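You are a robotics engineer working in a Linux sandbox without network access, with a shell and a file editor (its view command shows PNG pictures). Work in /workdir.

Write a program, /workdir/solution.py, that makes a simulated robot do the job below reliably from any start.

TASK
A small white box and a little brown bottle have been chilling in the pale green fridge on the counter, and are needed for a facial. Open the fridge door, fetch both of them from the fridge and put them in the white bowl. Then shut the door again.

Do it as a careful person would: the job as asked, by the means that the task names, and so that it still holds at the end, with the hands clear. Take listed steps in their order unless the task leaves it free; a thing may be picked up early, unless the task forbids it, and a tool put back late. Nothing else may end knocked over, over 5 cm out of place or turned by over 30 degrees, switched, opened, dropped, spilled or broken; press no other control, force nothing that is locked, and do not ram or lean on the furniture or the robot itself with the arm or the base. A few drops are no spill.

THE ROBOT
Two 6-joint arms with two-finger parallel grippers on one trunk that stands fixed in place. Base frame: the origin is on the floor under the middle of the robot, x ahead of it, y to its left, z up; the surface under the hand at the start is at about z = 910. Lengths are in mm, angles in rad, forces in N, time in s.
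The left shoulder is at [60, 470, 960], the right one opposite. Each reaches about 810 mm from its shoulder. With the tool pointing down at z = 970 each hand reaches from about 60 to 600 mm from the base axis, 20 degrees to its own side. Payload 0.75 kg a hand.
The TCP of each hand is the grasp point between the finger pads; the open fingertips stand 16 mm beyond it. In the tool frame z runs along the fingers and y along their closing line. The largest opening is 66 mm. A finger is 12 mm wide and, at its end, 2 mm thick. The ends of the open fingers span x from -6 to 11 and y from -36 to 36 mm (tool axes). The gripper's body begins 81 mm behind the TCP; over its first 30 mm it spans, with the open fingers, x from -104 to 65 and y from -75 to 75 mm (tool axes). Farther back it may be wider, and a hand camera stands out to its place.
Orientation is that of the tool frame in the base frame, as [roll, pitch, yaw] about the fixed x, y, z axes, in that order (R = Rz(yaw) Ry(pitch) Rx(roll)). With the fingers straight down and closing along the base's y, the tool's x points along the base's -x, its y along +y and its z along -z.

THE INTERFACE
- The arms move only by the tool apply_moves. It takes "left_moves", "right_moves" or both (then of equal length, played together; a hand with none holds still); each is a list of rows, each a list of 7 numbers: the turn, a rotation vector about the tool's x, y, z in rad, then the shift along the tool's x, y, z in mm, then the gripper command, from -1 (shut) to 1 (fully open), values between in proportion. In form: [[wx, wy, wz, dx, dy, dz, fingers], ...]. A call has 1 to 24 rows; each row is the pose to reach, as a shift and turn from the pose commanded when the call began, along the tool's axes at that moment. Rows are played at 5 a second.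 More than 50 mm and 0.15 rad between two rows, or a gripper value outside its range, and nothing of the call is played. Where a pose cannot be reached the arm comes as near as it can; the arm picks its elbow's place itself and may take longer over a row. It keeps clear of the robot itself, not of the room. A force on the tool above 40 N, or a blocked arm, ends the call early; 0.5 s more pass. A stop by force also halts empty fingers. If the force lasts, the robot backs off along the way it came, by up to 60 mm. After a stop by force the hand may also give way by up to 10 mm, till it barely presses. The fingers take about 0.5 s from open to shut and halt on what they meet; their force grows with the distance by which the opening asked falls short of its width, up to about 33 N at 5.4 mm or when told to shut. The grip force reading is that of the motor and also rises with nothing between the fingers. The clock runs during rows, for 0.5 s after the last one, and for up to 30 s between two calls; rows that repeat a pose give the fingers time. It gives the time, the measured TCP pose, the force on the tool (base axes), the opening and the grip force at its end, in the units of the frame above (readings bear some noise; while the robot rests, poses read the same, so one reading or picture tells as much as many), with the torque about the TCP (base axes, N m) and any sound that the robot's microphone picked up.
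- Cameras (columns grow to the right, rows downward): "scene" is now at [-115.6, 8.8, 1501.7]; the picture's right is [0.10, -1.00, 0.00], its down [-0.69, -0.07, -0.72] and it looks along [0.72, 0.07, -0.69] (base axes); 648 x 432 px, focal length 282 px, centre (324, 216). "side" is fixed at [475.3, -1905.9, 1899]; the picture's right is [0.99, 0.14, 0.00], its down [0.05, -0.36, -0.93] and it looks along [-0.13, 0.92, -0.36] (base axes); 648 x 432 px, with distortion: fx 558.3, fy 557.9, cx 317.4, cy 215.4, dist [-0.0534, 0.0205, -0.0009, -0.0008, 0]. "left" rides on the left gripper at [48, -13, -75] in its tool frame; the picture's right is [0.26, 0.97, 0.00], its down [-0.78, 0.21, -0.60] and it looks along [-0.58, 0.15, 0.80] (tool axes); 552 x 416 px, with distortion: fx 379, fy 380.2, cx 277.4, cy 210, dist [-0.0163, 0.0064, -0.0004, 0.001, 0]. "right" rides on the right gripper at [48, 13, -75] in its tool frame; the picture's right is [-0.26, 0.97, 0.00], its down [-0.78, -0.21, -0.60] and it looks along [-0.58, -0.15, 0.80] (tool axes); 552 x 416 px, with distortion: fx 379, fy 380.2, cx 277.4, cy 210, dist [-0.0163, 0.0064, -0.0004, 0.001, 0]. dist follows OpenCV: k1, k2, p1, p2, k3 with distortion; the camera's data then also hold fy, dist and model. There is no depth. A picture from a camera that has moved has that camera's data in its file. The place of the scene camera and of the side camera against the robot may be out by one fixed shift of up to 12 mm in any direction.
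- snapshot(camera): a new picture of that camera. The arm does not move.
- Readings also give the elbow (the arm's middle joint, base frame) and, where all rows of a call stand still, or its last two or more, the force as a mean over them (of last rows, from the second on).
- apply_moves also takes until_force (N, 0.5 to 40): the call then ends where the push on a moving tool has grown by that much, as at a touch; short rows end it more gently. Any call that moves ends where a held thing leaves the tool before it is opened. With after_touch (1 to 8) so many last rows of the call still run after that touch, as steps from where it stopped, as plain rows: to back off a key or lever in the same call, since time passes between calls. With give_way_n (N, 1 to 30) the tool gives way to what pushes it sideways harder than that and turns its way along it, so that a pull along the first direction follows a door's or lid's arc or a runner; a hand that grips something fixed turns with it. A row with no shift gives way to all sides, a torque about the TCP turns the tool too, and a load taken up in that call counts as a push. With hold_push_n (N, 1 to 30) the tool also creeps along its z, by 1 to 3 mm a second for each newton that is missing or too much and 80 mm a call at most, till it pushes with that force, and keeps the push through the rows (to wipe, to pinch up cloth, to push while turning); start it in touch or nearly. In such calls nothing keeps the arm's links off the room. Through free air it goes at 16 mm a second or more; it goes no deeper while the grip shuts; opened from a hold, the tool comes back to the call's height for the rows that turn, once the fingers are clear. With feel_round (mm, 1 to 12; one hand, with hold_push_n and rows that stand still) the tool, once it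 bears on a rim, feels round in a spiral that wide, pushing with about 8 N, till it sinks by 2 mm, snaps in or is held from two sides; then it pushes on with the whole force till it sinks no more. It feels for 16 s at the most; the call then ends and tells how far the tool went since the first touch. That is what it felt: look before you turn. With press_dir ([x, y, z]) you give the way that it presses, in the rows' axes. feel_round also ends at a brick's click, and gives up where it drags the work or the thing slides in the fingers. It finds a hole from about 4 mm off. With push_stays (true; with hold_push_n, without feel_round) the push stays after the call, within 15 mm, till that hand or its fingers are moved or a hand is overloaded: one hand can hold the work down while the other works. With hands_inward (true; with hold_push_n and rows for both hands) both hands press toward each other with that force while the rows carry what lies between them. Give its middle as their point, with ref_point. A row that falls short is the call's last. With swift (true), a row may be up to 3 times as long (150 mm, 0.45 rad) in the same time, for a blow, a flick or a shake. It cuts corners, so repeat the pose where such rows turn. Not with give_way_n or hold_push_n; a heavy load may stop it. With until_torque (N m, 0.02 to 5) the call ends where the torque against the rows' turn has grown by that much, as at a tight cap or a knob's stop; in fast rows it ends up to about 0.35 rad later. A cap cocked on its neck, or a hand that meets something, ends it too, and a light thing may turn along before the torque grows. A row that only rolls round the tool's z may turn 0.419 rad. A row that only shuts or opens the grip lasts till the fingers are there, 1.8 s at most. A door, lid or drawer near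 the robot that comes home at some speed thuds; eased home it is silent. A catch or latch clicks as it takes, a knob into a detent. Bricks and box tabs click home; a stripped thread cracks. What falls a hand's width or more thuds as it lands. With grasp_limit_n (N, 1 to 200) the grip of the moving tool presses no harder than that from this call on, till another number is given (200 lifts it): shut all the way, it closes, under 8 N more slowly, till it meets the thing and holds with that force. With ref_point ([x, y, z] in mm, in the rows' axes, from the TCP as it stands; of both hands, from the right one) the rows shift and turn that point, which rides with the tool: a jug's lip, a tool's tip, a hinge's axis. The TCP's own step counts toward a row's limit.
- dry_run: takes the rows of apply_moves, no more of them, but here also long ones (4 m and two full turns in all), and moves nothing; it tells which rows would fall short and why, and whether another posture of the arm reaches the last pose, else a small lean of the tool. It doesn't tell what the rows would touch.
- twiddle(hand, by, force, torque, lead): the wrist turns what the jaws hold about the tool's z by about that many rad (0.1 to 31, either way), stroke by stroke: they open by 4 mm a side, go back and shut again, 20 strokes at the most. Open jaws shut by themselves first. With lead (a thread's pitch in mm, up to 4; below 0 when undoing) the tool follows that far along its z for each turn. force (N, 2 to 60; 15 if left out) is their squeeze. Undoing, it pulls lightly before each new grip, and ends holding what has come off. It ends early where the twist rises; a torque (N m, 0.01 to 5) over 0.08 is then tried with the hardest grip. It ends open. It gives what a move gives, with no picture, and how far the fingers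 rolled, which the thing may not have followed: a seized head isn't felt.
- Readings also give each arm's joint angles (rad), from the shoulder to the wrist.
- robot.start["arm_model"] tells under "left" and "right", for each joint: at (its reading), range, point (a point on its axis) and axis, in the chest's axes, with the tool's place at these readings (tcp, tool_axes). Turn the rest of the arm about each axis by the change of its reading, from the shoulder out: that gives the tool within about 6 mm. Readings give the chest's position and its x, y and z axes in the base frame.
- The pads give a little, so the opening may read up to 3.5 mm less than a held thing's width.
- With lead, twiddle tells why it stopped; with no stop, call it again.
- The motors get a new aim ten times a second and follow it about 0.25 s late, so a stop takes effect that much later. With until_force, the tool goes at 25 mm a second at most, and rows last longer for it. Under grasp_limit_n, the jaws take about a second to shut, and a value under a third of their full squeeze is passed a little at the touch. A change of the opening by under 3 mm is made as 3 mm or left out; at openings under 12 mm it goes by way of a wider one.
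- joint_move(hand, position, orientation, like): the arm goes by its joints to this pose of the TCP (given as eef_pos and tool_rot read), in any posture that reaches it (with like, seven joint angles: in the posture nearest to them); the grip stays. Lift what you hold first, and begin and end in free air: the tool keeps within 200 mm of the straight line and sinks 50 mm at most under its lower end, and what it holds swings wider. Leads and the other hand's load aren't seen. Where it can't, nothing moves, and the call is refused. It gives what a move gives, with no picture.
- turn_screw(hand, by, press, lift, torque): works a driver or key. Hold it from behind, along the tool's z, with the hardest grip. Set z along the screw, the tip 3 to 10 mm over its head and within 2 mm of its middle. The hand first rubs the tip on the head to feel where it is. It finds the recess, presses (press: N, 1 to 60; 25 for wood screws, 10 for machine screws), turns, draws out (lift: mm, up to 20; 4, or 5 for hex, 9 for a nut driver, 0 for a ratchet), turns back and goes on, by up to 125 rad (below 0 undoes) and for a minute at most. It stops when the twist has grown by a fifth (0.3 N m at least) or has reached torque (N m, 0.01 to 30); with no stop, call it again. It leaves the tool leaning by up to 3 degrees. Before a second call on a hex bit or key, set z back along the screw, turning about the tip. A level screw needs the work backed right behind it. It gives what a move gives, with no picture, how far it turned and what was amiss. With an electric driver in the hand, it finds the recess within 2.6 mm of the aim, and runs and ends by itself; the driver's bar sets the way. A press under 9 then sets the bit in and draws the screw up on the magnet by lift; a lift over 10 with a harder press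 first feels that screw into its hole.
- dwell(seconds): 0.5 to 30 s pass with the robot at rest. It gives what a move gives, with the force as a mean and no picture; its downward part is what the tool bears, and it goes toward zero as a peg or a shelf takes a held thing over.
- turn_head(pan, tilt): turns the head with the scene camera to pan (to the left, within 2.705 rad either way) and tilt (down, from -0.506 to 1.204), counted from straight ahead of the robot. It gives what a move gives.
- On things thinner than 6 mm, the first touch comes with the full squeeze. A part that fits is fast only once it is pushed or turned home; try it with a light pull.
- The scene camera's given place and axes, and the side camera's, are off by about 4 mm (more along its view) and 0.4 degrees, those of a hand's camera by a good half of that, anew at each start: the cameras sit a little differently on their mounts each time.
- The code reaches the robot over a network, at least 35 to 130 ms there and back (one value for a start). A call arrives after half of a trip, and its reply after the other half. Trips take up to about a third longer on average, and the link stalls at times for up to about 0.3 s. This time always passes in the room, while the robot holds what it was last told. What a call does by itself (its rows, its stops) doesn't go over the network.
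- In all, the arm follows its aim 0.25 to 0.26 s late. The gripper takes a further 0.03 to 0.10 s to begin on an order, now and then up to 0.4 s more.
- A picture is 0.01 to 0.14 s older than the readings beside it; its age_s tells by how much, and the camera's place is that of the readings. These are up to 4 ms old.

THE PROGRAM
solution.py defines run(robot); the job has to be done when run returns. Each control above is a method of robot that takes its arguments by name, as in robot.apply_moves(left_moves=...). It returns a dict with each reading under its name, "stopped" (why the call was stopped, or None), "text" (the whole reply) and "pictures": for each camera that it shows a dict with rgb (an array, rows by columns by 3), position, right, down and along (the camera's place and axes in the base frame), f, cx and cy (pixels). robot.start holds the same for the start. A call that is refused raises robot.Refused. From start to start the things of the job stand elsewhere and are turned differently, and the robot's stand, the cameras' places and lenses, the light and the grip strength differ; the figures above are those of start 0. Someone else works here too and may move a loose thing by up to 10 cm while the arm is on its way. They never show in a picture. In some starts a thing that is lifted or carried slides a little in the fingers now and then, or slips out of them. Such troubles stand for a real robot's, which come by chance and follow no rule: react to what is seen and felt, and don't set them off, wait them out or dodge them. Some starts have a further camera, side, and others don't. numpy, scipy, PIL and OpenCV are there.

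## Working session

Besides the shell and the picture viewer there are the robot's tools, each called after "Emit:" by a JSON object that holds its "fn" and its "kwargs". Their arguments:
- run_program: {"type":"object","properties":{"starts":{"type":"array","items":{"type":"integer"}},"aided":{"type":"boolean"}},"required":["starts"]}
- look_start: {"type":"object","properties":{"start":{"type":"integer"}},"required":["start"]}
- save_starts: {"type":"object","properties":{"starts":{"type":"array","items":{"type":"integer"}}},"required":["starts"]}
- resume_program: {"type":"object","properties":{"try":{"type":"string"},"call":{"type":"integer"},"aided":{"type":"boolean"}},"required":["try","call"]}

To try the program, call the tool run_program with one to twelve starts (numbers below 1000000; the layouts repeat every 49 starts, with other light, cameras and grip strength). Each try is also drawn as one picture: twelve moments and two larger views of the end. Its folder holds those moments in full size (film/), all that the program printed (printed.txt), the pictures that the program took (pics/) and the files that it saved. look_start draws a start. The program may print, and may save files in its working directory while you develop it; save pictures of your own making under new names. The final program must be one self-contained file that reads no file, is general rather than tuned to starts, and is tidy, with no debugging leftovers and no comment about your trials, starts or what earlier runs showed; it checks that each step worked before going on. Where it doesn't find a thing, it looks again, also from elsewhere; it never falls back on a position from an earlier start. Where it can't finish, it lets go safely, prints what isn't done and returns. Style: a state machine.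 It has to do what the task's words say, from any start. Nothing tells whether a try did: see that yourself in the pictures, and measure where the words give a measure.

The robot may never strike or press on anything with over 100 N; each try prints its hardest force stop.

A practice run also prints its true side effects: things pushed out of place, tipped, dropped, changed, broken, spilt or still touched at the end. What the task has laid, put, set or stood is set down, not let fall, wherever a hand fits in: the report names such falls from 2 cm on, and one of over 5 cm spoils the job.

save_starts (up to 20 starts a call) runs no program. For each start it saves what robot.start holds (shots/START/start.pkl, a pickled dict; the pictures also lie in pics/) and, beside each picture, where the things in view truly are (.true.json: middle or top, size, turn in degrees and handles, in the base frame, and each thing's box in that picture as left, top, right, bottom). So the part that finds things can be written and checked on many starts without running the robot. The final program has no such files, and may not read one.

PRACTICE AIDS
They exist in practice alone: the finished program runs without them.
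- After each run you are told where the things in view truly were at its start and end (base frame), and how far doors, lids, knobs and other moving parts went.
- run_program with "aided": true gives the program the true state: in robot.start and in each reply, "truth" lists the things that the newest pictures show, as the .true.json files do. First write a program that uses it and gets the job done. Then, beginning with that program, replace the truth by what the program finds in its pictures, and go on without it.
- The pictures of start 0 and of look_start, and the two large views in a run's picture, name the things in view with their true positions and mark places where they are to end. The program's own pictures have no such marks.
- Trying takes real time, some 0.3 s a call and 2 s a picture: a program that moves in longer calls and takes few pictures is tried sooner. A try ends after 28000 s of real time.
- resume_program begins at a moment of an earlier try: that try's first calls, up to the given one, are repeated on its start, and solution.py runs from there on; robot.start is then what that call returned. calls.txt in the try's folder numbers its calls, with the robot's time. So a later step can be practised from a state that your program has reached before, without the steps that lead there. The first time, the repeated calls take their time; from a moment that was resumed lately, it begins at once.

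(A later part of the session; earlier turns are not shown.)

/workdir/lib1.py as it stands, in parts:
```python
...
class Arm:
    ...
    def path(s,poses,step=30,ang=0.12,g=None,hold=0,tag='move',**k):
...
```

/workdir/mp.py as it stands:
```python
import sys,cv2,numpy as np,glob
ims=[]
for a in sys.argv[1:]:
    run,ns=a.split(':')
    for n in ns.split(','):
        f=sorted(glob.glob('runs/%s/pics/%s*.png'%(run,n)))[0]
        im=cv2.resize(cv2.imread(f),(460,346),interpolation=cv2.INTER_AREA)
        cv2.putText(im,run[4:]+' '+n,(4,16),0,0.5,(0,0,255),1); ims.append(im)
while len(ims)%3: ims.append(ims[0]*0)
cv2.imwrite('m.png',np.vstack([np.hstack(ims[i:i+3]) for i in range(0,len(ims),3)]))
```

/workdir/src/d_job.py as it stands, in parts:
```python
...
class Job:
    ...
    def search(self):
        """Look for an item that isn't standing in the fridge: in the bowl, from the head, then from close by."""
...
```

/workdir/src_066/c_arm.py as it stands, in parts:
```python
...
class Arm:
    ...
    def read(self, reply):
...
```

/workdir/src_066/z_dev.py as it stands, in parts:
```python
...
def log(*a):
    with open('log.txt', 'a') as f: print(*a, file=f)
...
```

Emit:
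{"fn": "run_program", "kwargs": {"starts": [3215,244,3190,3201,3207,3222], "aided": true}}

```text
start 3215: the program ran to its end; ended at 116 s after 97 calls; force stops 0; side effects: none; picture: runs/068_start3215/film.png
truly, at the start (base frame, mm): skincare fridge door middle [463.0, -49.0, 1070.0], turned to 0.0 degrees (shut 0.0, open 115.0); manicure soak bowl middle [323.0, 245.0, 938.0], turned 78.0 degrees; coconut oil bottle middle [430.0, 510.0, 979.0], turned -90.0 degrees; cooling globe middle [400.0, 410.0, 972.0], turned 90.0 degrees; almond oil bottle middle [430.0, 610.0, 979.0], turned -90.0 degrees; cooling globe middle [520.0, 410.0, 972.0], turned 90.0 degrees; skincare fridge power switch middle [530.0, -189.0, 960.0], turned to -10.0 degrees (shut -10.0, open 10.0); teal wax pot middle [400.0, 730.0, 954.0], turned 90.0 degrees; skincare fridge middle [620.0, -50.0, 1065.0], turned -90.0 degrees; jade roller stone middle [550.0, 295.0, 921.0], turned to 1.6 degrees (shut 0.0, open 360.0); massage oil warmer power switch middle [626.0, 555.0, 945.0], turned to -10.0 degrees (shut -10.0, open 10.0); jade roller middle [550.0, 233.0, 918.0], turned 180.0 degrees; massage oil warmer middle [680.0, 550.0, 965.0], turned -90.0 degrees
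truly, at the end (base frame, mm): skincare fridge door middle [315.0, -180.0, 1070.0], turned to 95.5 degrees (shut 0.0, open 115.0); lavender oil bottle middle [348.0, 237.0, 961.0], turned 95.0 degrees; manicure soak bowl middle [323.0, 245.0, 938.0], turned 78.0 degrees; eye gel box middle [499.0, -69.0, 1010.0], turned 90.0 degrees; cooling globe middle [400.0, 410.0, 972.0], turned 90.0 degrees; jade roller middle [550.0, 233.0, 918.0], turned 180.0 degrees; jade roller stone middle [550.0, 295.0, 921.0], turned to 1.6 degrees (shut 0.0, open 360.0); cooling globe middle [520.0, 410.0, 972.0], turned 90.0 degrees; coconut oil bottle middle [430.0, 510.0, 979.0], turned -90.0 degrees; skincare fridge power switch middle [529.0, -188.0, 960.0], turned to -10.0 degrees (shut -10.0, open 10.0); almond oil bottle middle [430.0, 610.0, 979.0], turned -90.0 degrees
truly, parts that move: skincare fridge door turns from 0 (shut) to 115 (open) degrees: 0 at the start, 0 to 95.5 on the way, 95.5 at the end; skincare fridge power switch turns from -10 (shut) to 10 (open) degrees: -10 at the start, -10 to -10 on the way, -10 at the end; jade roller stone turns from 0 (shut) to 360 (open) degrees: 1.6 at the start, 1.6 to 1.6 on the way, 1.6 at the end; massage oil warmer power switch turns from -10 (shut) to 10 (open) degrees: -10 at the start, -10 to -10 on the way, -10 at the end
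Not done: the box is not in the bowl; the door may not be shut

start 244: the program ran to its end; ended at 130 s after 110 calls; force stops 0; side effects: none; picture: runs/068_start244/film.png
truly, at the start (base frame, mm): skincare fridge door middle [563.0, 51.0, 1070.0], turned to 0.0 degrees (shut 0.0, open 115.0); manicure soak bowl middle [463.0, 212.0, 938.0], turned -107.0 degrees; cooling globe middle [500.0, 510.0, 972.0], turned 90.0 degrees
truly, at the end (base frame, mm): skincare fridge door middle [416.0, -85.0, 1070.0], turned to 96.6 degrees (shut 0.0, open 115.0); lavender oil bottle middle [473.0, 256.0, 961.0], turned 102.0 degrees; manicure soak bowl middle [451.0, 247.0, 938.0], turned -105.0 degrees; eye gel box middle [600.0, 30.0, 1010.0], turned 90.0 degrees; jade roller middle [650.0, 333.0, 918.0], turned 180.0 degrees; cooling globe middle [500.0, 510.0, 972.0], turned 90.0 degrees; jade roller stone middle [650.0, 395.0, 921.0], turned to 1.6 degrees (shut 0.0, open 360.0); skincare fridge power switch middle [630.0, -89.0, 960.0], turned to -10.0 degrees (shut -10.0, open 10.0); cooling globe middle [620.0, 510.0, 972.0], turned 90.0 degrees; skincare fridge middle [720.0, 50.0, 1065.0], turned -90.0 degrees; coconut oil bottle middle [530.0, 610.0, 979.0], turned -90.0 degrees
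truly, parts that move: skincare fridge door turns from 0 (shut) to 115 (open) degrees: 0 at the start, 0 to 96.6 on the way, 96.6 at the end; jade roller stone turns from 0 (shut) to 360 (open) degrees: 1.6 at the start, 1.6 to 1.6 on the way, 1.6 at the end; skincare fridge power switch turns from -10 (shut) to 10 (open) degrees: -10 at the start, -10 to -10 on the way, -10 at the end
Not done: the box is not in the bowl; the door may not be shut

start 3190: the program ran to its end; ended at 115 s after 96 calls; force stops 0; side effects: mini fridge door is still touched; picture: runs/068_start3190/film.png
truly, at the start (base frame, mm): skincare fridge door middle [463.0, -49.0, 1070.0], turned to 0.0 degrees (shut 0.0, open 115.0); manicure soak bowl middle [414.0, 183.0, 938.0], turned 96.0 degrees; skincare fridge middle [620.0, -50.0, 1065.0], turned -90.0 degrees; jade roller middle [550.0, 233.0, 918.0], turned 180.0 degrees; cooling globe middle [400.0, 410.0, 972.0], turned 90.0 degrees; jade roller stone middle [550.0, 295.0, 921.0], turned to 1.6 degrees (shut 0.0, open 360.0)
truly, at the end (base frame, mm): skincare fridge door middle [307.0, -174.0, 1070.0], turned to 98.5 degrees (shut 0.0, open 115.0); lavender oil bottle middle [432.0, 183.0, 961.0], turned 90.0 degrees; manicure soak bowl middle [414.0, 183.0, 938.0], turned 96.0 degrees; eye gel box middle [495.0, -62.0, 1010.0], turned 88.0 degrees; jade roller middle [550.0, 233.0, 918.0], turned 180.0 degrees; cooling globe middle [400.0, 410.0, 972.0], turned 90.0 degrees; jade roller stone middle [550.0, 295.0, 921.0], turned to 1.6 degrees (shut 0.0, open 360.0); cooling globe middle [520.0, 410.0, 972.0], turned 90.0 degrees; coconut oil bottle middle [430.0, 510.0, 979.0],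 turned -90.0 degrees; skincare fridge middle [616.0, -47.0, 1065.0], turned -92.0 degrees; almond oil bottle middle [430.0, 610.0, 979.0], turned -90.0 degrees
truly, parts that move: skincare fridge door turns from 0 (shut) to 115 (open) degrees: 0 at the start, 0 to 98.5 on the way, 98.5 at the end; jade roller stone turns from 0 (shut) to 360 (open) degrees: 1.6 at the start, 1.6 to 1.6 on the way, 1.6 at the end; skincare fridge power switch turns from -10 (shut) to 10 (open) degrees: -10 at the start, -10 to -10 on the way, -10 at the end; massage oil warmer power switch turns from -10 (shut) to 10 (open) degrees: -10 at the start, -10 to -10 on the way, -10 at the end
Not done: the box is not in the bowl; the door may not be shut

start 3201: the program ran to its end; ended at 111 s after 97 calls; force stops 0; side effects: none; picture: runs/068_start3201/film.png
truly, at the start (base frame, mm): skincare fridge door middle [513.0, 1.0, 1070.0], turned to 0.0 degrees (shut 0.0, open 115.0); manicure soak bowl middle [454.0, 329.0, 938.0], turned -149.0 degrees; cooling globe middle [450.0, 460.0, 972.0], turned 90.0 degrees
truly, at the end (base frame, mm): skincare fridge door middle [362.0, -124.0, 1070.0], turned to 94.1 degrees (shut 0.0, open 115.0); lavender oil bottle middle [483.0, 328.0, 961.0], turned 108.0 degrees; manicure soak bowl middle [454.0, 329.0, 938.0], turned -149.0 degrees; eye gel box middle [548.0, -19.0, 1010.0], turned 89.0 degrees; cooling globe middle [450.0, 460.0, 972.0], turned 90.0 degrees; jade roller stone middle [600.0, 345.0, 921.0], turned to 1.6 degrees (shut 0.0, open 360.0); cooling globe middle [570.0, 460.0, 972.0], turned 90.0 degrees; jade roller middle [600.0, 283.0, 918.0], turned 180.0 degrees; coconut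 oil bottle middle [480.0, 560.0, 979.0], turned -90.0 degrees; almond oil bottle middle [480.0, 660.0, 979.0], turned -90.0 degrees; massage oil warmer power switch middle [676.0, 605.0, 945.0], turned to -10.0 degrees (shut -10.0, open 10.0); skincare fridge middle [668.0, -1.0, 1065.0], turned -91.0 degrees; massage oil warmer middle [730.0, 600.0, 965.0], turned -90.0 degrees
truly, parts that move: skincare fridge door turns from 0 (shut) to 115 (open) degrees: 0 at the start, 0 to 94.1 on the way, 94.1 at the end; jade roller stone turns from 0 (shut) to 360 (open) degrees: 1.6 at the start, 1.6 to 1.6 on the way, 1.6 at the end; massage oil warmer power switch turns from -10 (shut) to 10 (open) degrees: -10 at the start, -10 to -10 on the way, -10 at the end; skincare fridge power switch turns from -10 (shut) to 10 (open) degrees: -10 at the start, -10 to -10 on the way, -10 at the end
Not done: the box is not in the bowl; the door may not be shut

start 3207: the program ran to its end; ended at 120 s after 98 calls; force stops 0; side effects: mini fridge door is still touched; picture: runs/068_start3207/film.png
truly, at the start (base frame, mm): skincare fridge door middle [463.0, -49.0, 1070.0], turned to 0.0 degrees (shut 0.0, open 115.0); manicure soak bowl middle [308.0, 172.0, 938.0], turned -44.0 degrees; skincare fridge middle [620.0, -50.0, 1065.0], turned -90.0 degrees; jade roller middle [550.0, 233.0, 918.0], turned -180.0 degrees; cooling globe middle [400.0, 410.0, 972.0], turned 90.0 degrees; jade roller stone middle [550.0, 295.0, 921.0], turned to 1.6 degrees (shut 0.0, open 360.0)
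truly, at the end (base frame, mm): skincare fridge door middle [315.0, -181.0, 1070.0], turned to 96.1 degrees (shut 0.0, open 115.0); lavender oil bottle middle [327.0, 161.0, 961.0], turned 77.0 degrees; manicure soak bowl middle [308.0, 172.0, 938.0], turned -44.0 degrees; eye gel box middle [499.0, -68.0, 1010.0], turned 90.0 degrees; cooling globe middle [400.0, 410.0, 972.0], turned 90.0 degrees; jade roller middle [550.0, 233.0, 918.0], turned -180.0 degrees; jade roller stone middle [550.0, 295.0, 921.0], turned to 1.6 degrees (shut 0.0, open 360.0); cooling globe middle [520.0, 410.0, 972.0], turned 90.0 degrees; coconut oil bottle middle [430.0, 510.0, 979.0], turned -90.0 degrees; skincare fridge middle [619.0, -49.0, 1065.0], turned -90.0 degrees
truly, parts that move: skincare fridge door turns from 0 (shut) to 115 (open) degrees: 0 at the start, 0 to 96.3 on the way, 96.1 at the end; jade roller stone turns from 0 (shut) to 360 (open) degrees: 1.6 at the start, 1.6 to 1.6 on the way, 1.6 at the end; skincare fridge power switch turns from -10 (shut) to 10 (open) degrees: -10 at the start, -10 to -10 on the way, -10 at the end
Not done: the box is not in the bowl; the door may not be shut

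start 3222: the program ran to its end; ended at 276 s after 239 calls; force stops 0; side effects: lavender oil was dropped, not set down; lavender oil bottle was let fall 8 cm into its place; picture: runs/068_start3222/film.png
truly, at the start (base frame, mm): skincare fridge door middle [463.0, -49.0, 1070.0], turned to 0.0 degrees (shut 0.0, open 115.0); manicure soak bowl middle [350.0, 259.0, 938.0], turned -55.0 degrees; skincare fridge middle [620.0, -50.0, 1065.0], turned -90.0 degrees; jade roller middle [550.0, 233.0, 918.0], turned 180.0 degrees; cooling globe middle [400.0, 410.0, 972.0], turned 90.0 degrees; jade roller stone middle [550.0, 295.0, 921.0], turned to 1.6 degrees (shut 0.0, open 360.0)
truly, at the end (base frame, mm): skincare fridge door middle [316.0, -184.0, 1070.0], turned to 96.7 degrees (shut 0.0, open 115.0); lavender oil bottle middle [460.0, 36.0, 951.0], turned -36.0 degrees; manicure soak bowl middle [350.0, 259.0, 938.0], turned -55.0 degrees; eye gel box middle [368.0, 265.0, 966.0], turned 107.0 degrees; coconut oil bottle middle [430.0, 510.0, 979.0], turned -90.0 degrees; cooling globe middle [400.0, 410.0, 972.0], turned 90.0 degrees; almond oil bottle middle [430.0, 610.0, 979.0], turned -90.0 degrees; cooling globe middle [520.0, 410.0, 972.0], turned 90.0 degrees; teal wax pot middle [400.0, 730.0, 954.0], turned 90.0 degrees; jade roller stone middle [550.0, 295.0, 921.0], turned to 1.6 degrees (shut 0.0, open 360.0)
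truly, parts that move: skincare fridge door turns from 0 (shut) to 115 (open) degrees: 0 at the start, 0 to 96.8 on the way, 96.7 at the end; jade roller stone turns from 0 (shut) to 360 (open) degrees: 1.6 at the start, 1.6 to 1.6 on the way, 1.6 at the end; massage oil warmer power switch turns from -10 (shut) to 10 (open) degrees: -10 at the start, -10 to -10 on the way, -10 at the end; skincare fridge power switch turns from -10 (shut) to 10 (open) degrees: -10 at the start, -10 to -10 on the way, -10 at the end
lift: the bottle slipped out of the fingers
pick: the bottle isn't where it seemed to be
pick: the bottle isn't where it seemed to be
search: I can't find the bottle
pick: the bottle isn't where it seemed to be
search: I can't find the bottle
pick: the bottle isn't where it seemed to be
Not done: the bottle is not in the bowl; the door may not be shut
```

```bash
cd /workdir && for s in 3215 244 3190 3201 3207 3222; do echo == $s; grep -n "pick.grip\|plan bottle\|!!" runs/068_start$s/log.txt | cut -c1-170 | head -14; done
```

```text
== 3215
109:   plan bottle merit 6.3 -10.0 30.0 0.0 room 7 stretch 542
121:73 pick.grip l t84 at [ 505.9   -2.8 1013.4] err [ 0.7 -1.6  0.3] lead [ 1.9 -1.6  9.2] F [-5.7  9.1  1.2] w 26.0 gf 13.8 q [1.01, 0.64, 0.0, 1.1, -1.0, 0.86, -1.84] 
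122:74 pick.grip l t86 at [ 506.    -2.7 1013.5] err [ 0.8 -1.5  0.4] lead [ 1.9 -1.6  9.2] F [ 2.5 -2.1  1. ] w 46.0 gf 0.1 q [1.01, 0.64, 0.0, 1.1, -1.0, 0.86, -1.84] 
124:76 pick.grip l t90 at [ 505.    -1.6 1017.3] err [-0.2 -0.4 -1.8] lead [ 1.9 -1.6  9.2] F [-11.   18.3   0.1] w 26.0 gf 13.5 q [1.01, 0.63, 0.0, 1.1, -0.98, 0.87, -1.
125:77 pick.grip l t92 at [ 505.2   -1.6 1017.4] err [ 0.  -0.4 -1.7] lead [ 1.9 -1.6  9.2] F [ 1.7 -2.5  1.1] w 46.0 gf 0.0 q [1.01, 0.63, 0.0, 1.1, -0.99, 0.87, -1.86] 
127:79 pick.grip l t97 at [ 506.8   -3.6 1024.5] err [ 1.6 -2.4 -0.6] lead [ 1.9 -1.6  9.2] F [-3.7  6.5  1.1] w 12.0 gf 12.4 q [1.01, 0.63, 0.0, 1.08, -0.98, 0.87, -1.88
== 244
131:   plan bottle merit 5.0 -10.0 27.5 0.0 room 6 stretch 516
144:88 pick.grip l t104 at [ 610.3  110.  1007.6] err [ 2.7  0.5 -0.5] lead [ 4.   0.1 10.2] F [-10.3   8.8   1.2] w 25.7 gf 12.6 q [0.72, 0.56, 0.0, 1.27, -1.04, 0.55, -
145:89 pick.grip l t105 at [ 610.7  110.  1008.3] err [3.1 0.5 0.2] lead [ 4.   0.1 10.2] F [-7.5  7.8  2.3] w 45.7 gf 0.1 q [0.72, 0.57, 0.0, 1.27, -1.05, 0.55, -1.89] 
147:91 pick.grip l t110 at [ 610.9  109.  1015.7] err [ 3.3 -0.5  1.6] lead [ 4.   0.1 10.2] F [-2.   0.6  4.2] w 11.0 gf 12.5 q [0.72, 0.56, 0.0, 1.25, -1.01, 0.56, -1.9
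== 3190
110:   plan bottle merit 6.2 -10.0 27.5 0.0 room 8 stretch 524
122:73 pick.grip l t87 at [ 506.4    9.7 1013.1] err [ 0.7 -1.2 -0.6] lead [ 2.4 -1.6  9.4] F [-8.  10.6 -0.3] w 26.4 gf 13.4 q [1.0, 0.58, 0.0, 1.23, -1.09, 0.77, -1.76]
123:74 pick.grip l t88 at [ 506.9    9.5 1013.6] err [ 1.2 -1.4 -0.1] lead [ 2.4 -1.6  9.4] F [-5.9  7.9  1.3] w 46.4 gf 0.1 q [1.0, 0.58, 0.0, 1.23, -1.1, 0.77, -1.76] 
125:76 pick.grip l t94 at [ 506.7    9.7 1019. ] err [ 1.  -1.2 -0.7] lead [ 2.4 -1.6  9.4] F [-3.2  2.3  3.1] w 12.1 gf 12.6 q [1.0, 0.57, 0.0, 1.23, -1.09, 0.77, -1.78]
== 3201
109:   plan bottle merit 5.2 -10.0 27.5 0.0 room 7 stretch 524
124:76 pick.grip l t87 at [ 545.9   41.  1017.1] err [1.9 0.5 1.1] lead [ 1.7 -0.1 10.7] F [-3.7  3.3  2.6] w 26.3 gf 14.4 q [0.9, 0.57, 0.0, 1.23, -1.08, 0.71, -1.81] 
125:77 pick.grip l t88 at [ 545.9   40.8 1017. ] err [1.9 0.3 1. ] lead [ 1.7 -0.1 10.7] F [-3.7  5.3  2.6] w 46.3 gf 0.0 q [0.9, 0.57, 0.0, 1.23, -1.08, 0.71, -1.82] 
127:79 pick.grip l t92 at [ 542.    41.2 1023.2] err [-2.   0.7  1.2] lead [ 1.7 -0.1 10.7] F [-8.3 11.   0.4] w 14.0 gf 14.2 q [0.91, 0.56, 0.0, 1.23, -1.06, 0.72, -1.82
== 3207
111:   plan bottle merit 5.5 -10.0 27.5 0.0 room 7 stretch 536
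125:77 pick.grip l t93 at [ 508.4    1.6 1013.3] err [ 2.3  0.2 -0.3] lead [ 2.3 -2.   8.4] F [-2.7  4.9  3.2] w 25.3 gf 13.4 q [1.01, 0.62, 0.0, 1.16, -1.09, 0.82, -1.76
126:78 pick.grip l t95 at [ 508.6    1.6 1013.6] err [2.5 0.2 0. ] lead [ 2.3 -2.   8.4] F [ 3.1 -2.7  0.9] w 46.5 gf 0.0 q [1.01, 0.62, 0.0, 1.16, -1.09, 0.82, -1.76] 
128:80 pick.grip l t100 at [ 506.9   -0.9 1019.4] err [ 0.8 -2.3 -0.2] lead [ 2.3 -2.   8.4] F [-7.3  9.9  1.4] w 11.5 gf 14.9 q [1.01, 0.62, 0.0, 1.14, -1.08, 0.83, -1.7
== 3222
115:   plan bottle merit 6.3 -10.0 27.5 0.0 room 8 stretch 553
129:78 pick.grip l t89 at [ 496.9  -17.  1030.2] err [ 1.8 -0.6  0.9] lead [ 2.6 -0.4  9.2] F [-1.5  3.3  2.7] w 11.8 gf 14.0 q [1.05, 0.65, 0.0, 1.04, -1.04, 0.9, -1.82]
134:!! lift: the bottle slipped out of the fingers
166:   plan bottle merit -14.5 165.0 45.0 0.0 room 16 stretch 541
176:!! pick: the bottle isn't where it seemed to be
203:   plan bottle merit -22.7 5.0 50.0 0.0 room 1 stretch 559
208:!! pick: the bottle isn't where it seemed to be
235:136 pick.grip l t160 at [ 496.1  -82.9 1045.3] err [ 1.  -0.2 -0.4] lead [ 2.2  0.1 11.6] F [-7.7 13.7 -0.8] w 41.4 gf 7.1 q [1.05, 0.75, 0.0, 0.87, -0.97, 0.7, -2.04
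310:!! search: I can't find the bottle
335:   plan bottle merit -21.8 5.0 50.0 0.0 room 1 stretch 557
341:!! pick: the bottle isn't where it seemed to be
388:!! search: I can't find the bottle
418:   plan bottle merit -14.5 165.0 45.0 0.0 room 16 stretch 540
428:!! pick: the bottle isn't where it seemed to be
```

```bash
cd /workdir && cat sh.py && grep -n "== " runs/068_start3222/log.txt | head -60
```

```text
import sys,re
run=sys.argv[1];lo=int(sys.argv[2]) if len(sys.argv)>2 else 0;hi=int(sys.argv[3]) if len(sys.argv)>3 else 9999;full=len(sys.argv)>4
n=0;last={}
for l in open('runs/'+run+'/log.txt'):
    l=l.rstrip();m=re.match(r'(\d+) ',l)
    if m: n=int(m.group(1))
    if 'SNAP' in l:
        a,b=re.match(r'(.*SNAP \w+) ?(.*)',l).groups();out=[]
        for x in b.split('|'):
            x=x.strip()
            if x and last.get(x.split()[0])!=x: out.append(x);last[x.split()[0]]=x
        l=a+' '+' | '.join(out)
    elif m and not full:
        if 'settle' in l and 'STOP' not in l: continue
        l=re.sub(r' lead \[[^\]]*\]','',l);l=re.sub(r' q \[[^\]]*\]','',l);l=re.sub(r' gf [\d.]+','',l)
    l=re.sub(r'^(\d+) \S*?(\w+) ',r'\1 \2 ',l)
    if lo<=n<=hi: print(re.sub(r" (left|right)( joints allow|_mean).*","",re.sub(r" +"," ",l)).replace('[ ','[')[:260])
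1:== survey
15:== clear_way
17:== open_door
81:== clear_way
83:== open_door
105:== find_item
114:== pick
130:== lift
135:== find_item
145:== search
165:== pick
177:== find_item
187:== search
202:== pick
209:== find_item
219:== pick
236:== lift
240:== place
265:== find_item
273:== search
311:== find_item
319:== search
334:== pick
342:== find_item
351:== search
389:== find_item
397:== search
417:== pick
429:== find_item
437:== give_up
444:== finish
```

```bash
cd /workdir && python3 sh.py 068_start3222 68 128
```

```text
68 pick l t79 at [414.6 -4.7 1074.2] err [-2.7 -3.2 2. ] F [0.4 -2.8 5.2] w 65.7
70 look SNAP left 
 item [-25.3 -15.8 13.1] [-0.2 3.1 -0. ] q0.80
71 pick l t82 at [451.4 -7.5 1049.5] err [0.5 1.5 -5.5] F [-6.6 11. -1.2] w 65.7
73 look SNAP left 
 item [-27.8 -15.2 12.9] [-0.2 2.7 -0. ] q0.72
74 pick l t84 at [473.5 -10.8 1037.9] err [-1. 2.3 -3. ] F [-11.4 18.7 -3.2] w 45.8
76 look SNAP left 
 item [-28.4 -14.5 12.7] [0.1 0.9 -0. ] q0.62
77 pick l t86 at [495.7 -15.6 1028.5] err [0.6 0.8 -0.8] F [-11.2 19.2 -2.5] w 45.8
78 grip l t89 at [496.9 -17. 1030.2] err [1.8 -0.6 0.9] F [-1.5 3.3 2.7] w 11.8
== lift
79 carry l t90 at [496.2 -16.3 1043.4] err [3.8 -0.4 -15.9] F [-6.2 12.3 -6.5] w 11.8
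80 carry l t91 at [479.1 -17.4 1045.3] err [5.9 -4.9 -26. ] F [13.8 -24.5 0.6] w 11.8
81 carry l t93 at [421.8 -9.1 1076.5] err [14. -8.4 -22.8] F [-2.4 6.3 -3.1] w 0.0 STOP stopped in row 5 (left hand): the held thing left the tool; the commanded pose is now the measured one
!! lift: the bottle slipped out of the fingers
== find_item
82 grip l t94 at [421.7 -8.8 1077.1] err [2.5 -0.1 9.8] F [-5.4 14.2 -6.2] w 46.4
83 withdraw l t96 at [345.2 -1.4 1133.3] err [3.5 -4.9 -6.7] F [1.2 -1.5 -8.3] w 46.4
84 withdraw l t98 at [304.3 197.7 1188.8] err [3.7 -3.5 8.8] F [3.1 -12. 5.3] w 46.4
85 travel l t99 at [279.1 296.1 1205.5] err [-0.9 -3.9 5.5] F [3.9 -8.7 7.4] w 46.4
86 overview SNAP scene door [316, -184, 1070] 96.8 | bottle [461, 37, 952] -37.0 50
 see_bowl [366.5 264.9 910. ] q1.00 s0.70
 see_cabinet [639. -45.7 910. ] -0.4 q0.77 s0.54
 see_in_fridge bottle [623.6 50.4 1004.5] s0.21
 see_in_fridge box [518.8 -69. 1010.5] s0.55
== search
87 sight_bowl l t100 at [303.6 258.5 1088.2] err [0.2 2. 8.8] F [-3.1 -0.7 7. ] w 66.0
88 overview SNAP scene 
 see_bowl [366.3 263.4 910. ] q1.00 s0.57
89 look SNAP left 
 spot_bowl [-18. -15.5 10. ] [-2.1 -1.8 0. ] q1.00
 marks bottle 0
90 withdraw l t102 at [221.3 270.8 1141.3] err [-1.5 1.8 1.3] F [2.6 -3. -7.7] w 66.0
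91 travel l t103 at [276.7 301. 1198.3] err [-3.3 1. -1.7] F [-1. 0.2 -6.9] w 66.0
92 overview SNAP scene 
 see_anywhere bottle False True 507 [468. 8. 924.5] [1. 0.3 0. ] s0.26 q0.64
 see_anywhere bottle False False 724 [488. 44. 956.5] [0. 0. 1.] s0.28 q0.81
 see_anywhere bottle True True 730 [547.5 34.9 972.5] [-1. 0.3 0. ] s0.19 q0.41
 see_anywhere bottle True False 458 [515.4 23.1 1004.5] [0. 0. 1.] s0.01 q0.00
93 look_at l t106 at [364.6 71.1 1145.1] err [-2.3 4.2 9.4] F [-7. 12.4 -4.8] w 66.0
94 look SNAP left door [316, -184, 1070] 96.7 | bottle [460, 37, 952] -37.0 50
 votes 1.19 [468. 8. 924.5] [1. 0.3 0. ] False | 0.92 [488. 8. 924.5] [-1. 0.3 0. ] False | 1.00 [488. 44. 956.5] [0. 0. 1.] False |
95 withdraw l t108 at [293.5 95.3 1186.5] err [1.4 -4.2 -2.2] F [2.8 -7.8 -1.8] w 66.0
96 withdraw l t110 at [281.4 231. 1201. ] err [-2.6 -2.2 4.8] F [0.5 -10.1 7.3] w 66.0
97 travel l t111 at [278.9 300.6 1198.4] err [-1.1 0.6 -1.6] F [3.8 -0.8 -7.7] w 66.0
== pick
 plan bottle merit -14.5 165.0 45.0 0.0 room 16 stretch 541
98 joint_move l t114 at [338. 241.4 1159.5] err [58. -58.6 -40.5] F [-6.6 8.5 -8.2] w 66.0
99 pick l t117 at [330.8 -10.8 997.7] err [-0.6 1. 0.4] F [-1.1 -2.9 5.7] w 66.0
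100 look SNAP left 
 item [3. 15.9 14.7] [6.3 -2.4 -11. ] q0.39
101 pick l t120 at [407.1 30.9 959.9] err [-1.8 0.1 -20.5] F [7.7 -19.7 -3.5] w 66.0
104 look SNAP left bottle [460, 37, 952] -36.0 50
 item [18.8 31.5 4. ] [2.7 -5.4 7.9] q0.27
!! pick: the bottle isn't where it seemed to be
== find_item
105 grip l t123 at [409.1 31.2 970.3] err [0.2 0.4 -10.1] F [0.6 0.1 -7.8] w 66.0
106 withdraw l t125 at [349. 39.6 1138.3] err [2.5 -3.6 -1.7] F [-2.7 8. -8. ] w 66.0
107 withdraw l t126 at [306.7 206.6 1188.4] err [4.5 -7.8 8.4] F [3.9 -12.4 7.4] w 66.0
108 joint_move l t129 at [280.7 295.2 1199.2] err [-21.5 80.8 19.2] F [5.9 -8.7 6. ] w 66.0
109 overview SNAP scene bottle [460, 36, 951] -36.0 50
 see_bowl [366.4 265. 910. ] q1.00 s0.70
 see_cabinet [639.1 -45.7 910. ] -0.4 q0.76 s0.54
 see_in_fridge bottle [623.7 50.4 1004.5] s0.21
 see_in_fridge box [519. -69. 1010.5] s0.55
== search
110 sight_bowl l t131 at [302.7 257.4 1087.2] err [-1.2 1. 7.2] F [-2.4 0.2 6.3] w 66.0
111 overview SNAP scene 
 see_bowl [366.4 263.4 910. ] q1.00 s0.57
112 look SNAP left 
 spot_bowl [-17.7 -15.2 10.3] [-2.1 -1.9 0. ] q1.00
 marks bottle 0
113 withdraw l t133 at [223. 266.5 1137. ] err [-0.3 -2.3 -3. ] F [2.9 -2.3 -7.8] w 66.0
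114 travel l t134 at [278.9 297.1 1194.1] err [-1.1 -2.9 -5.9] F [-2.1 -3.1 -6.7] w 66.0
115 overview SNAP scene 
 see_anywhere bottle False True 319 [484. 52. 924.5] [0.3 -1. 0. ] s0.15 q0.56
 see_anywhere bottle False False 752 [488. 40. 956.5] [0. 0. 1.] s0.29 q0.81
 see_anywhere bottle True True 729 [547.7 42.9 972.5] [-1. 0. 0.] s0.19 q0.43
 see_anywhere bottle True False 455 [571.5 10.7 1004.5] [0. 0. 1.] s0.01 q0.00
116 travel l t135 at [278.9 297. 1195.4] err [-1.1 -3. -4.6] F [-1.4 -2. -6.7] w 66.0
== pick
 plan bottle merit -22.7 5.0 50.0 0.0 room 1 stretch 559
117 pick l t138 at [391.8 18.7 1063.8] err [-1.8 -1.1 2.2] F [0. -4.8 6.3] w 66.0
119 look SNAP left 
 item [-10.3 -8. -1.7] [-3. 9.6 -0.4] q0.35
!! pick: the bottle isn't where it seemed to be
== find_item
120 grip l t141 at [393.8 19.5 1059.7] err [0.2 -0.3 -1.9] F [0.2 -3.7 5.1] w 66.0
121 withdraw l t142 at [336.9 14.7 1139.3] err [0.9 -0. -6.3] F [-6.9 27.1 -14.7] w 66.0
122 withdraw l t144 at [302. 198.9 1173.2] err [3.3 -6. -8.7] F [3.4 -14.5 9.4] w 66.0
123 travel l t145 at [281.3 296.5 1198.4] err [1.3 -3.5 -1.6] F [2.2 -9.6 7.4] w 66.0
124 overview SNAP scene 
 see_bowl [366.4 264.9 910. ] q1.00 s0.70
 see_cabinet [639. -45.8 910. ] -0.4 q0.77 s0.54
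 see_in_fridge bottle [623.8 50.3 1004.5] s0.21
 see_in_fridge box [518.9 -68.9 1010.5] s0.55
== pick
 plan box merit 12.2 -25.0 22.5 0.0 room 15 stretch 571
125 pick l t148 at [411.6 -45.7 1079.7] err [-1.1 -0.2 -5. ] F [-8.1 16.1 -3.5] w 66.0
128 look SNAP left 
 item [-27.9 -13.6 15.1] [-2.6 -2.7 -0.4] q0.82
```

View /workdir/runs/068_start3222/film.png

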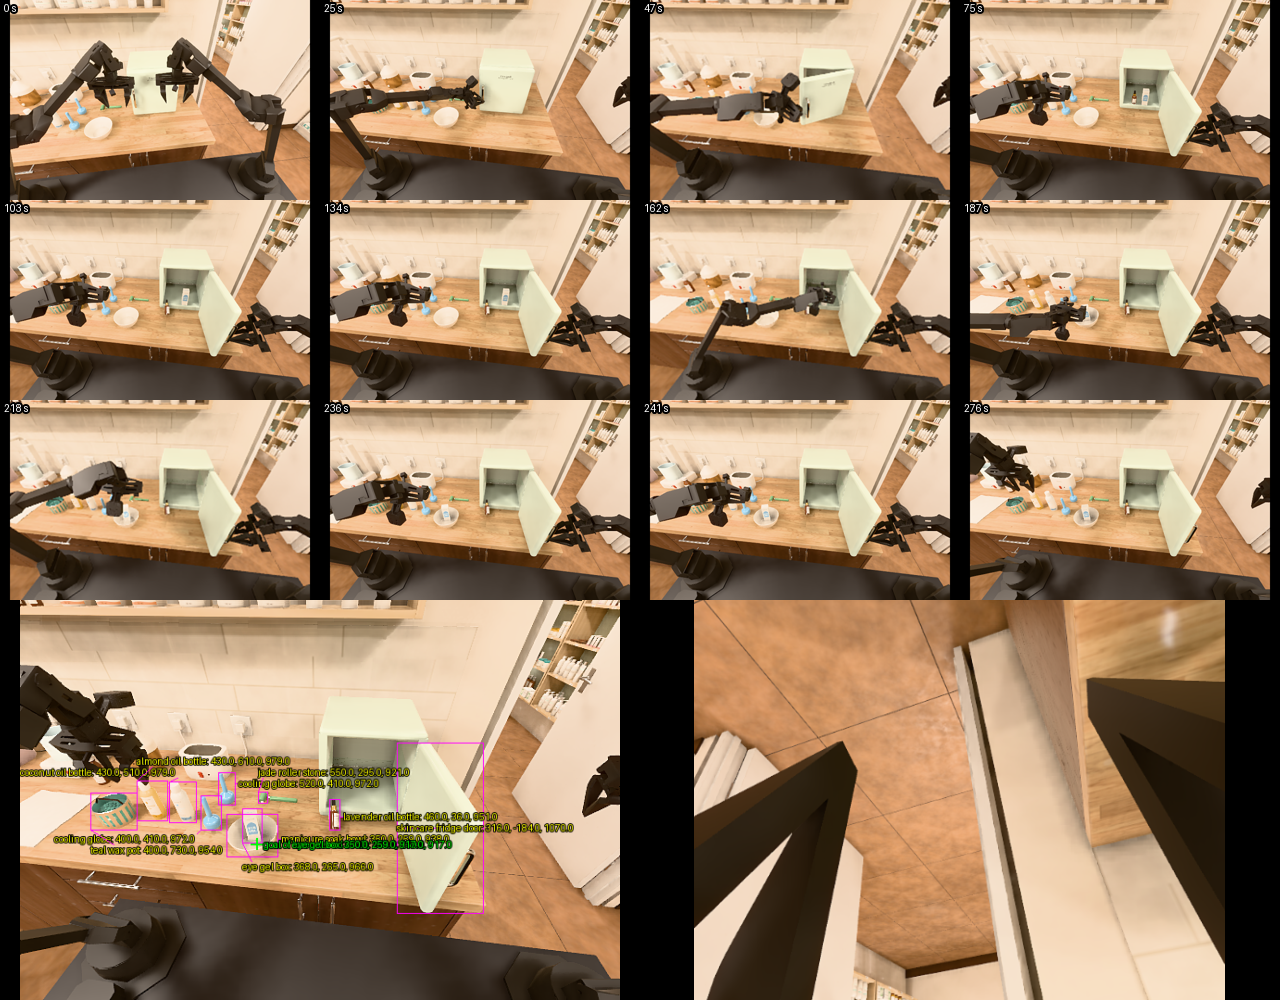

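```bash
cd /workdir && ls runs/068_start3222 && python3 - <<'EOF'
import glob,re,os
tot=0
for d in sorted(glob.glob('runs/0[2-6]*_start*')):
    p=d+'/printed.txt'
    if not os.path.exists(p): continue
    t=open(p).read(); tot+=1
    if 'slipped' in t:
        after=''
        f=d+'/log.txt'
        if os.path.exists(f):
            L=open(f).read().split('\n')
            for i,l in enumerate(L):
                if l.startswith('!!') and 'slipped' in l:
                    nm='bottle' if 'bottle' in l else 'box'
                    pos=[re.search(r' at \[([^\]]*)\]',m).group(1) for m in L[max(0,i-3):i] if ' at [' in m]
                    for m in L[i:i+12]:
                        x=re.search(nm+r' (\[[^|]*)\|',m)
                        if 'SNAP' in m and x: after+=' {%s tcp %s -> %s}'%(nm,' '.join(pos[-1].split()) if pos else '',x.group(1)); break
        print(d[5:],[l.split(':')[0]+':'+('bottle' if 'bottle' in l else 'box') for l in t.split('\n') if 'slipped' in l],'|',t.strip().split('\n')[-1][:50],after)
print(tot)
EOF
```

```text
calls.txt
film
film.png
log.pkl
log.txt
pics
printed.txt
solution.py
024_start0 ['place:bottle'] | Not done: the bottle is not in the bowl  {bottle tcp 273.1 212.8 1073.4 -> [362, 101, 957] 92.0 }
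024_start1 ['lift:bottle'] | Both are in the bowl and the door is shut.  {bottle tcp 473.7 71.6 1091.3 -> [424, 131, 924] 38.0 90}
024_start11 ['lift:box'] | Both are in the bowl and the door is shut.  {box tcp 429.3 -33.2 1089.3 -> [466, -40, 968] 96.0 29}
024_start13 ['lift:box'] | Not done: the box is not in the bowl  {box tcp 421.6 -33.1 1104.5 -> [426, 22, 928] -9.0 90}
024_start2 ['lift:bottle'] | Both are in the bowl and the door is shut.  {bottle tcp 483. -5.3 1073.8 -> [395, 4, 924] -84.0 90}
024_start22 ['lift:box'] | Both are in the bowl and the door is shut.  {box tcp 484.3 -60.1 1083.3 -> [486, -69, 1010] 81.0 }
024_start3 ['lift:bottle'] | Both are in the bowl and the door is shut.  {bottle tcp 419.8 10.4 1090.1 -> [452, 6, 957] 92.0 }
024_start9 ['place:box'] | Not done: the box is not in the bowl; the door may  {box tcp 323.8 252. 1113.3 -> [450, 147, 926] 174.0 90}
025_start0 ['place:bottle'] | Both are in the bowl and the door is shut.  {bottle tcp 274. 212.8 1074.4 -> [328, 126, 924] -101.0 90}
025_start12 ['lift:bottle'] | Not done: the bottle is not in the bowl  {bottle tcp 407. -4.1 1106.6 -> [464, -24, 952] 86.0 49}
025_start13 ['lift:box'] | Not done: the box is not in the bowl; the door may  {box tcp 420.4 -34.8 1106.2 -> [424, 19, 928] -25.0 90}
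025_start14 ['lift:box'] | Not done: the box is not in the bowl; the door may  {box tcp 449.7 -35.9 1143. -> [443, -99, 928] 160.0 90}
025_start18 ['lift:box'] | Both are in the bowl and the door is shut.  {box tcp 458.8 -11. 1118.8 -> [421, -30, 926] 102.0 90}
025_start23 ['lift:bottle', 'place:bottle'] | Both are in the bowl and the door is shut.  {bottle tcp 588.6 61.7 1065.1 -> [437, -6, 924] -178.0 90} {bottle tcp 280.5 303.3 1053.6 -> [384, 85, 924] 1.0 90}
025_start9 ['place:box'] | Not done: the box is not in the bowl; the door may  {box tcp 323.7 252.8 1113.4 -> [449, 155, 926] 170.0 90}
027_start102 ['lift:bottle'] | Both are in the bowl and the door is shut.  {bottle tcp 484.5 103.4 1075.8 -> [477, 100, 924] 82.0 90}
031_start127 ['lift:bottle'] | Not done: the bottle is not in the bowl; the door   {bottle tcp 462.6 -32.7 1079.5 -> [440, -79, 924] -20.0 90}
035_start12 ['lift:bottle'] | Both are in the bowl and the door is shut.  {bottle tcp 406.7 -3.1 1106.6 -> [441, 0, 957] 101.0 }
035_start13 ['lift:box'] | Both are in the bowl and the door is shut.  {box tcp 421.3 -29.2 1110.3 -> [434, 27, 928] 75.0 90}
035_start14 ['lift:box'] | Both are in the bowl and the door is shut.  {box tcp 452. -40.1 1124.5 -> [385, -18, 926] 88.0 90}
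035_start15 ['lift:bottle', 'lift:box'] | Not done: the bottle is not in the bowl; the door   {bottle tcp 474.4 12.2 1087.2 -> [405, 42, 924] 90.0 90} {box tcp 491.7 -39.8 1089.3 -> [457, -66, 926] 87.0 90}
035_start23 ['lift:bottle'] | Both are in the bowl and the door is shut.  {bottle tcp 591.9 61.7 1056.3 -> [498, 36, 924] -175.0 90}
035_start25 ['place:box'] | Both are in the bowl and the door is shut.  {box tcp 326.6 303.4 1117.7 -> [415, 199, 928] -165.0 90}
035_start29 ['lift:box'] | Both are in the bowl and the door is shut.  {box tcp 471.2 -55.2 1112.3 -> [416, -6, 926] 41.0 90}
035_start36 ['place:box'] | Both are in the bowl and the door is shut.  {box tcp 374.8 316.9 1116.4 -> [510, 208, 926] 144.0 90}
035_start45 ['place:bottle'] | Not done: the bottle is not in the bowl; the door   {bottle tcp 277.6 211. 1064.7 -> [465, 90, 924] -60.0 90}
035_start9 ['place:box'] | Both are in the bowl and the door is shut.  {box tcp 326.1 252.4 1114.2 -> [482, 142, 926] 129.0 90}
036_start12 ['lift:bottle'] | Both are in the bowl and the door is shut.  {bottle tcp 406. -4.9 1106.9 -> [444, -2, 957] 109.0 }
036_start23 ['lift:bottle'] | Both are in the bowl and the door is shut.  {bottle tcp 592.9 61.9 1057. -> [512, 51, 924] -163.0 90}
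036_start45 ['place:bottle', 'lift:bottle'] | Not done: the bottle is not in the bowl; the box i  {bottle tcp 278. 211.6 1064.5 -> [426, 160, 924] -55.0 90} {bottle tcp 450.6 174.8 956.5 -> [426, 164, 924] -63.0 90}
037_start244 ['lift:bottle'] | Not done: the bottle is not in the bowl; the door  
043_start394 ['lift:bottle'] | Both are in the bowl and the door is shut.  {bottle tcp 431.3 4.4 1081.2 -> [412, 24, 924] -81.0 90}
044_start15 ['place:bottle', 'place:box'] | Both are in the bowl and the door is shut.  {bottle tcp 327. 153.2 1057.2 -> [468, -70, 924] -146.0 90} {box tcp 280.1 299.2 1121.5 -> [337, -10, 928] -89.0 90}
044_start16 ['lift:bottle'] | Both are in the bowl and the door is shut.  {bottle tcp 465. 61.7 1099.1 -> [420, 64, 924] -62.0 90}
044_start216 ['lift:bottle'] | Both are in the bowl and the door is shut.  {bottle tcp 456.9 52.3 1102.1 -> [503, 69, 957] 88.0 }
044_start244 ['lift:bottle'] | Both are in the bowl and the door is shut.  {bottle tcp 528.4 127.9 1078.1 -> [461, 175, 925] 105.0 90}
044_start32 ['place:bottle', 'place:bottle'] | Not done: the bottle is not in the bowl; the door   {bottle tcp 280.6 216.4 1066.7 -> [408, 82, 957] 79.0 } {bottle tcp 276.7 273.4 1058.6 -> [111, 219, 847] -22.0 90}
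044_start36 ['lift:bottle'] | Both are in the bowl and the door is shut.  {bottle tcp 522.8 121.8 1089.5 -> [481, 80, 924] 106.0 90}
044_start4 ['lift:bottle'] | Both are in the bowl and the door is shut.  {bottle tcp 526.3 97.8 1069.2 -> [469, 85, 924] 175.0 90}
044_start44 ['lift:bottle'] | Both are in the bowl and the door is shut.  {bottle tcp 473.9 -29.1 1083.2 -> [401, 7, 924] 81.0 90}
044_start45 ['place:bottle', 'lift:box'] | Both are in the bowl and the door is shut.  {bottle tcp 279.1 211.3 1061.8 -> [345, 75, 924] 114.0 90} {box tcp 420. -60.8 1093.3 -> [411, -69, 926] 90.0 90}
044_start8 ['place:bottle'] | Both are in the bowl and the door is shut.  {bottle tcp 423.2 338.8 1057.6 -> [560, 215, 924] 125.0 90}
045_start15 ['place:bottle', 'lift:box'] | Both are in the bowl and the door is shut.  {bottle tcp 326.4 153.3 1058.9 -> [463, 4, 924] -125.0 90} {box tcp 554.3 -68.9 1072.7 -> [554, -67, 1010] 81.0 }
045_start21 ['place:bottle'] | Not done: the bottle is not in the bowl; the door   {bottle tcp 319.6 246.5 1061.5 -> [467, 135, 924] -70.0 90}
045_start32 ['place:bottle'] | Both are in the bowl and the door is shut.  {bottle tcp 280. 216.7 1065.8 -> [408, 81, 957] 79.0 }
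045_start8 ['place:bottle'] | Both are in the bowl and the door is shut.  {bottle tcp 423.4 338.5 1049.6 -> [451, 170, 924] 112.0 90}
046_start11 ['lift:bottle'] | Both are in the bowl and the door is shut.  {bottle tcp 438.5 38.6 1064.1 -> [382, -34, 924] 118.0 90}
046_start19 ['place:bottle'] | Both are in the bowl and the door is shut.  {bottle tcp 284. 351.6 1069.1 -> [446, 216, 924] 118.0 90}
046_start21 ['place:bottle'] | Both are in the bowl and the door is shut.  {bottle tcp 322.3 247.4 1061.3 -> [476, 123, 924] 119.0 90}
046_start27 ['lift:bottle'] | Not done: the box is not in the bowl; the door may  {bottle tcp 424.9 39.5 1084.6 -> [396, -41, 924] 7.0 90}
046_start36 ['lift:bottle'] | Both are in the bowl and the door is shut.  {bottle tcp 521.2 123.7 1103.7 -> [623, 64, 972] 40.0 90}
046_start41 ['lift:bottle'] | Both are in the bowl and the door is shut.  {bottle tcp 417. 19.2 1090.1 -> [445, 23, 957] 87.0 }
046_start46 ['lift:bottle'] | Both are in the bowl and the door is shut.  {bottle tcp 487.1 5.7 1065.4 -> [408, 25, 924] 26.0 90}
047_start15 ['place:bottle'] | Both are in the bowl and the door is shut.  {bottle tcp 294.7 127.1 1059.6 -> [407, 126, 924] 2.0 90}
047_start27 ['lift:bottle'] | Not done: the bottle is not in the bowl; the door   {bottle tcp 424.1 41. 1090.3 -> [459, -22, 924] 13.0 90}
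047_start3 ['place:bottle'] | Both are in the bowl and the door is shut.  {bottle tcp 284.5 217.7 1063.1 -> [426, 119, 924] 124.0 90}
047_start30 ['lift:bottle'] | Both are in the bowl and the door is shut.  {bottle tcp 484. 3.5 1068.2 -> [381, -74, 924] -9.0 90}
047_start36 ['lift:bottle'] | Both are in the bowl and the door is shut.  {bottle tcp 517.3 124.1 1111.9 -> [505, 153, 924] 44.0 90}
047_start5 ['lift:bottle', 'lift:box'] | Not done: the box is not in the bowl; the door may  {bottle tcp 433.8 21.7 1075. -> [375, -10, 924] 119.0 90} {box tcp 495.1 -57.4 1077.3 -> [437, -61, 951] 60.0 115}
052_start17 ['lift:bottle'] | Both are in the bowl and the door is shut.  {bottle tcp 530.6 66.2 1072.1 -> [488, 58, 924] 99.0 90}
052_start2 ['lift:bottle', 'lift:bottle', 'lift:box', 'lift:box'] | Both are in the bowl and the door is shut.  {bottle tcp 439.3 1.8 1077.7 -> [422, -18, 924] 94.0 90} {bottle tcp 397.3 -27.5 1015.3 -> [406, -45, 924] -90.0 90} {box tcp 481.3 -69.4 1093.4 -> [406, -72, 926] 88.0 90} {box tcp 367. -76.2 1033.5 -> [394, -85, 926] 66.0 90}
052_start24 ['lift:box'] | Both are in the bowl and the door is shut.  {box tcp 408.6 -59.2 1107.4 -> [401, -94, 926] 102.0 90}
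052_start27 ['lift:box'] | Both are in the bowl and the door is shut.  {box tcp 427.9 -38.6 1080.9 -> [404, -58, 926] 92.0 90}
052_start33 ['lift:bottle'] | Both are in the bowl and the door is shut.  {bottle tcp 480.9 70.6 1077. -> [434, 47, 924] 83.0 90}
052_start40 ['lift:bottle'] | Both are in the bowl and the door is shut.  {bottle tcp 578.4 99.3 1066.9 -> [531, 48, 925] -71.0 90}
052_start5 ['place:bottle', 'lift:box'] | Both are in the bowl and the door is shut.  {bottle tcp 324.1 208.7 1060.7 -> [264, 124, 924] -114.0 90} {box tcp 490.3 -56.3 1083.9 -> [405, -54, 926] 93.0 90}
052_start9 ['lift:bottle'] | Both are in the bowl and the door is shut.  {bottle tcp 467. 65.1 1099.7 -> [483, 128, 924] 18.0 90}
056_start1186 ['place:box'] | Both are in the bowl and the door is shut. 
056_start1450 ['place:box'] | Both are in the bowl and the door is shut. 
060_start2038 ['place:box'] | Both are in the bowl and the door is shut. 
066_start3215 ['place:bottle'] | Not done: the bottle is not in the bowl; the door  
068_start3222 ['lift:bottle'] | Not done: the bottle is not in the bowl; the door   {bottle tcp 421.8 -9.1 1076.5 -> [461, 37, 952] -37.0 50}
271
```

```bash
cd /workdir && python3 mp.py 068_start3222:076,094,100,119 && cat src/a_head.py
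```

```text
Traceback (most recent call last):
  File "/workdir/mp.py", line 6, in <module>
    f=sorted(glob.glob('runs/%s/pics/%s*.png'%(run,n)))[0]
      ~~~~~~~~~~~~~~~~~~~~~~~~~~~~~~~~~~~~~~~~~~~~~~~~~^^^
IndexError: list index out of range
```

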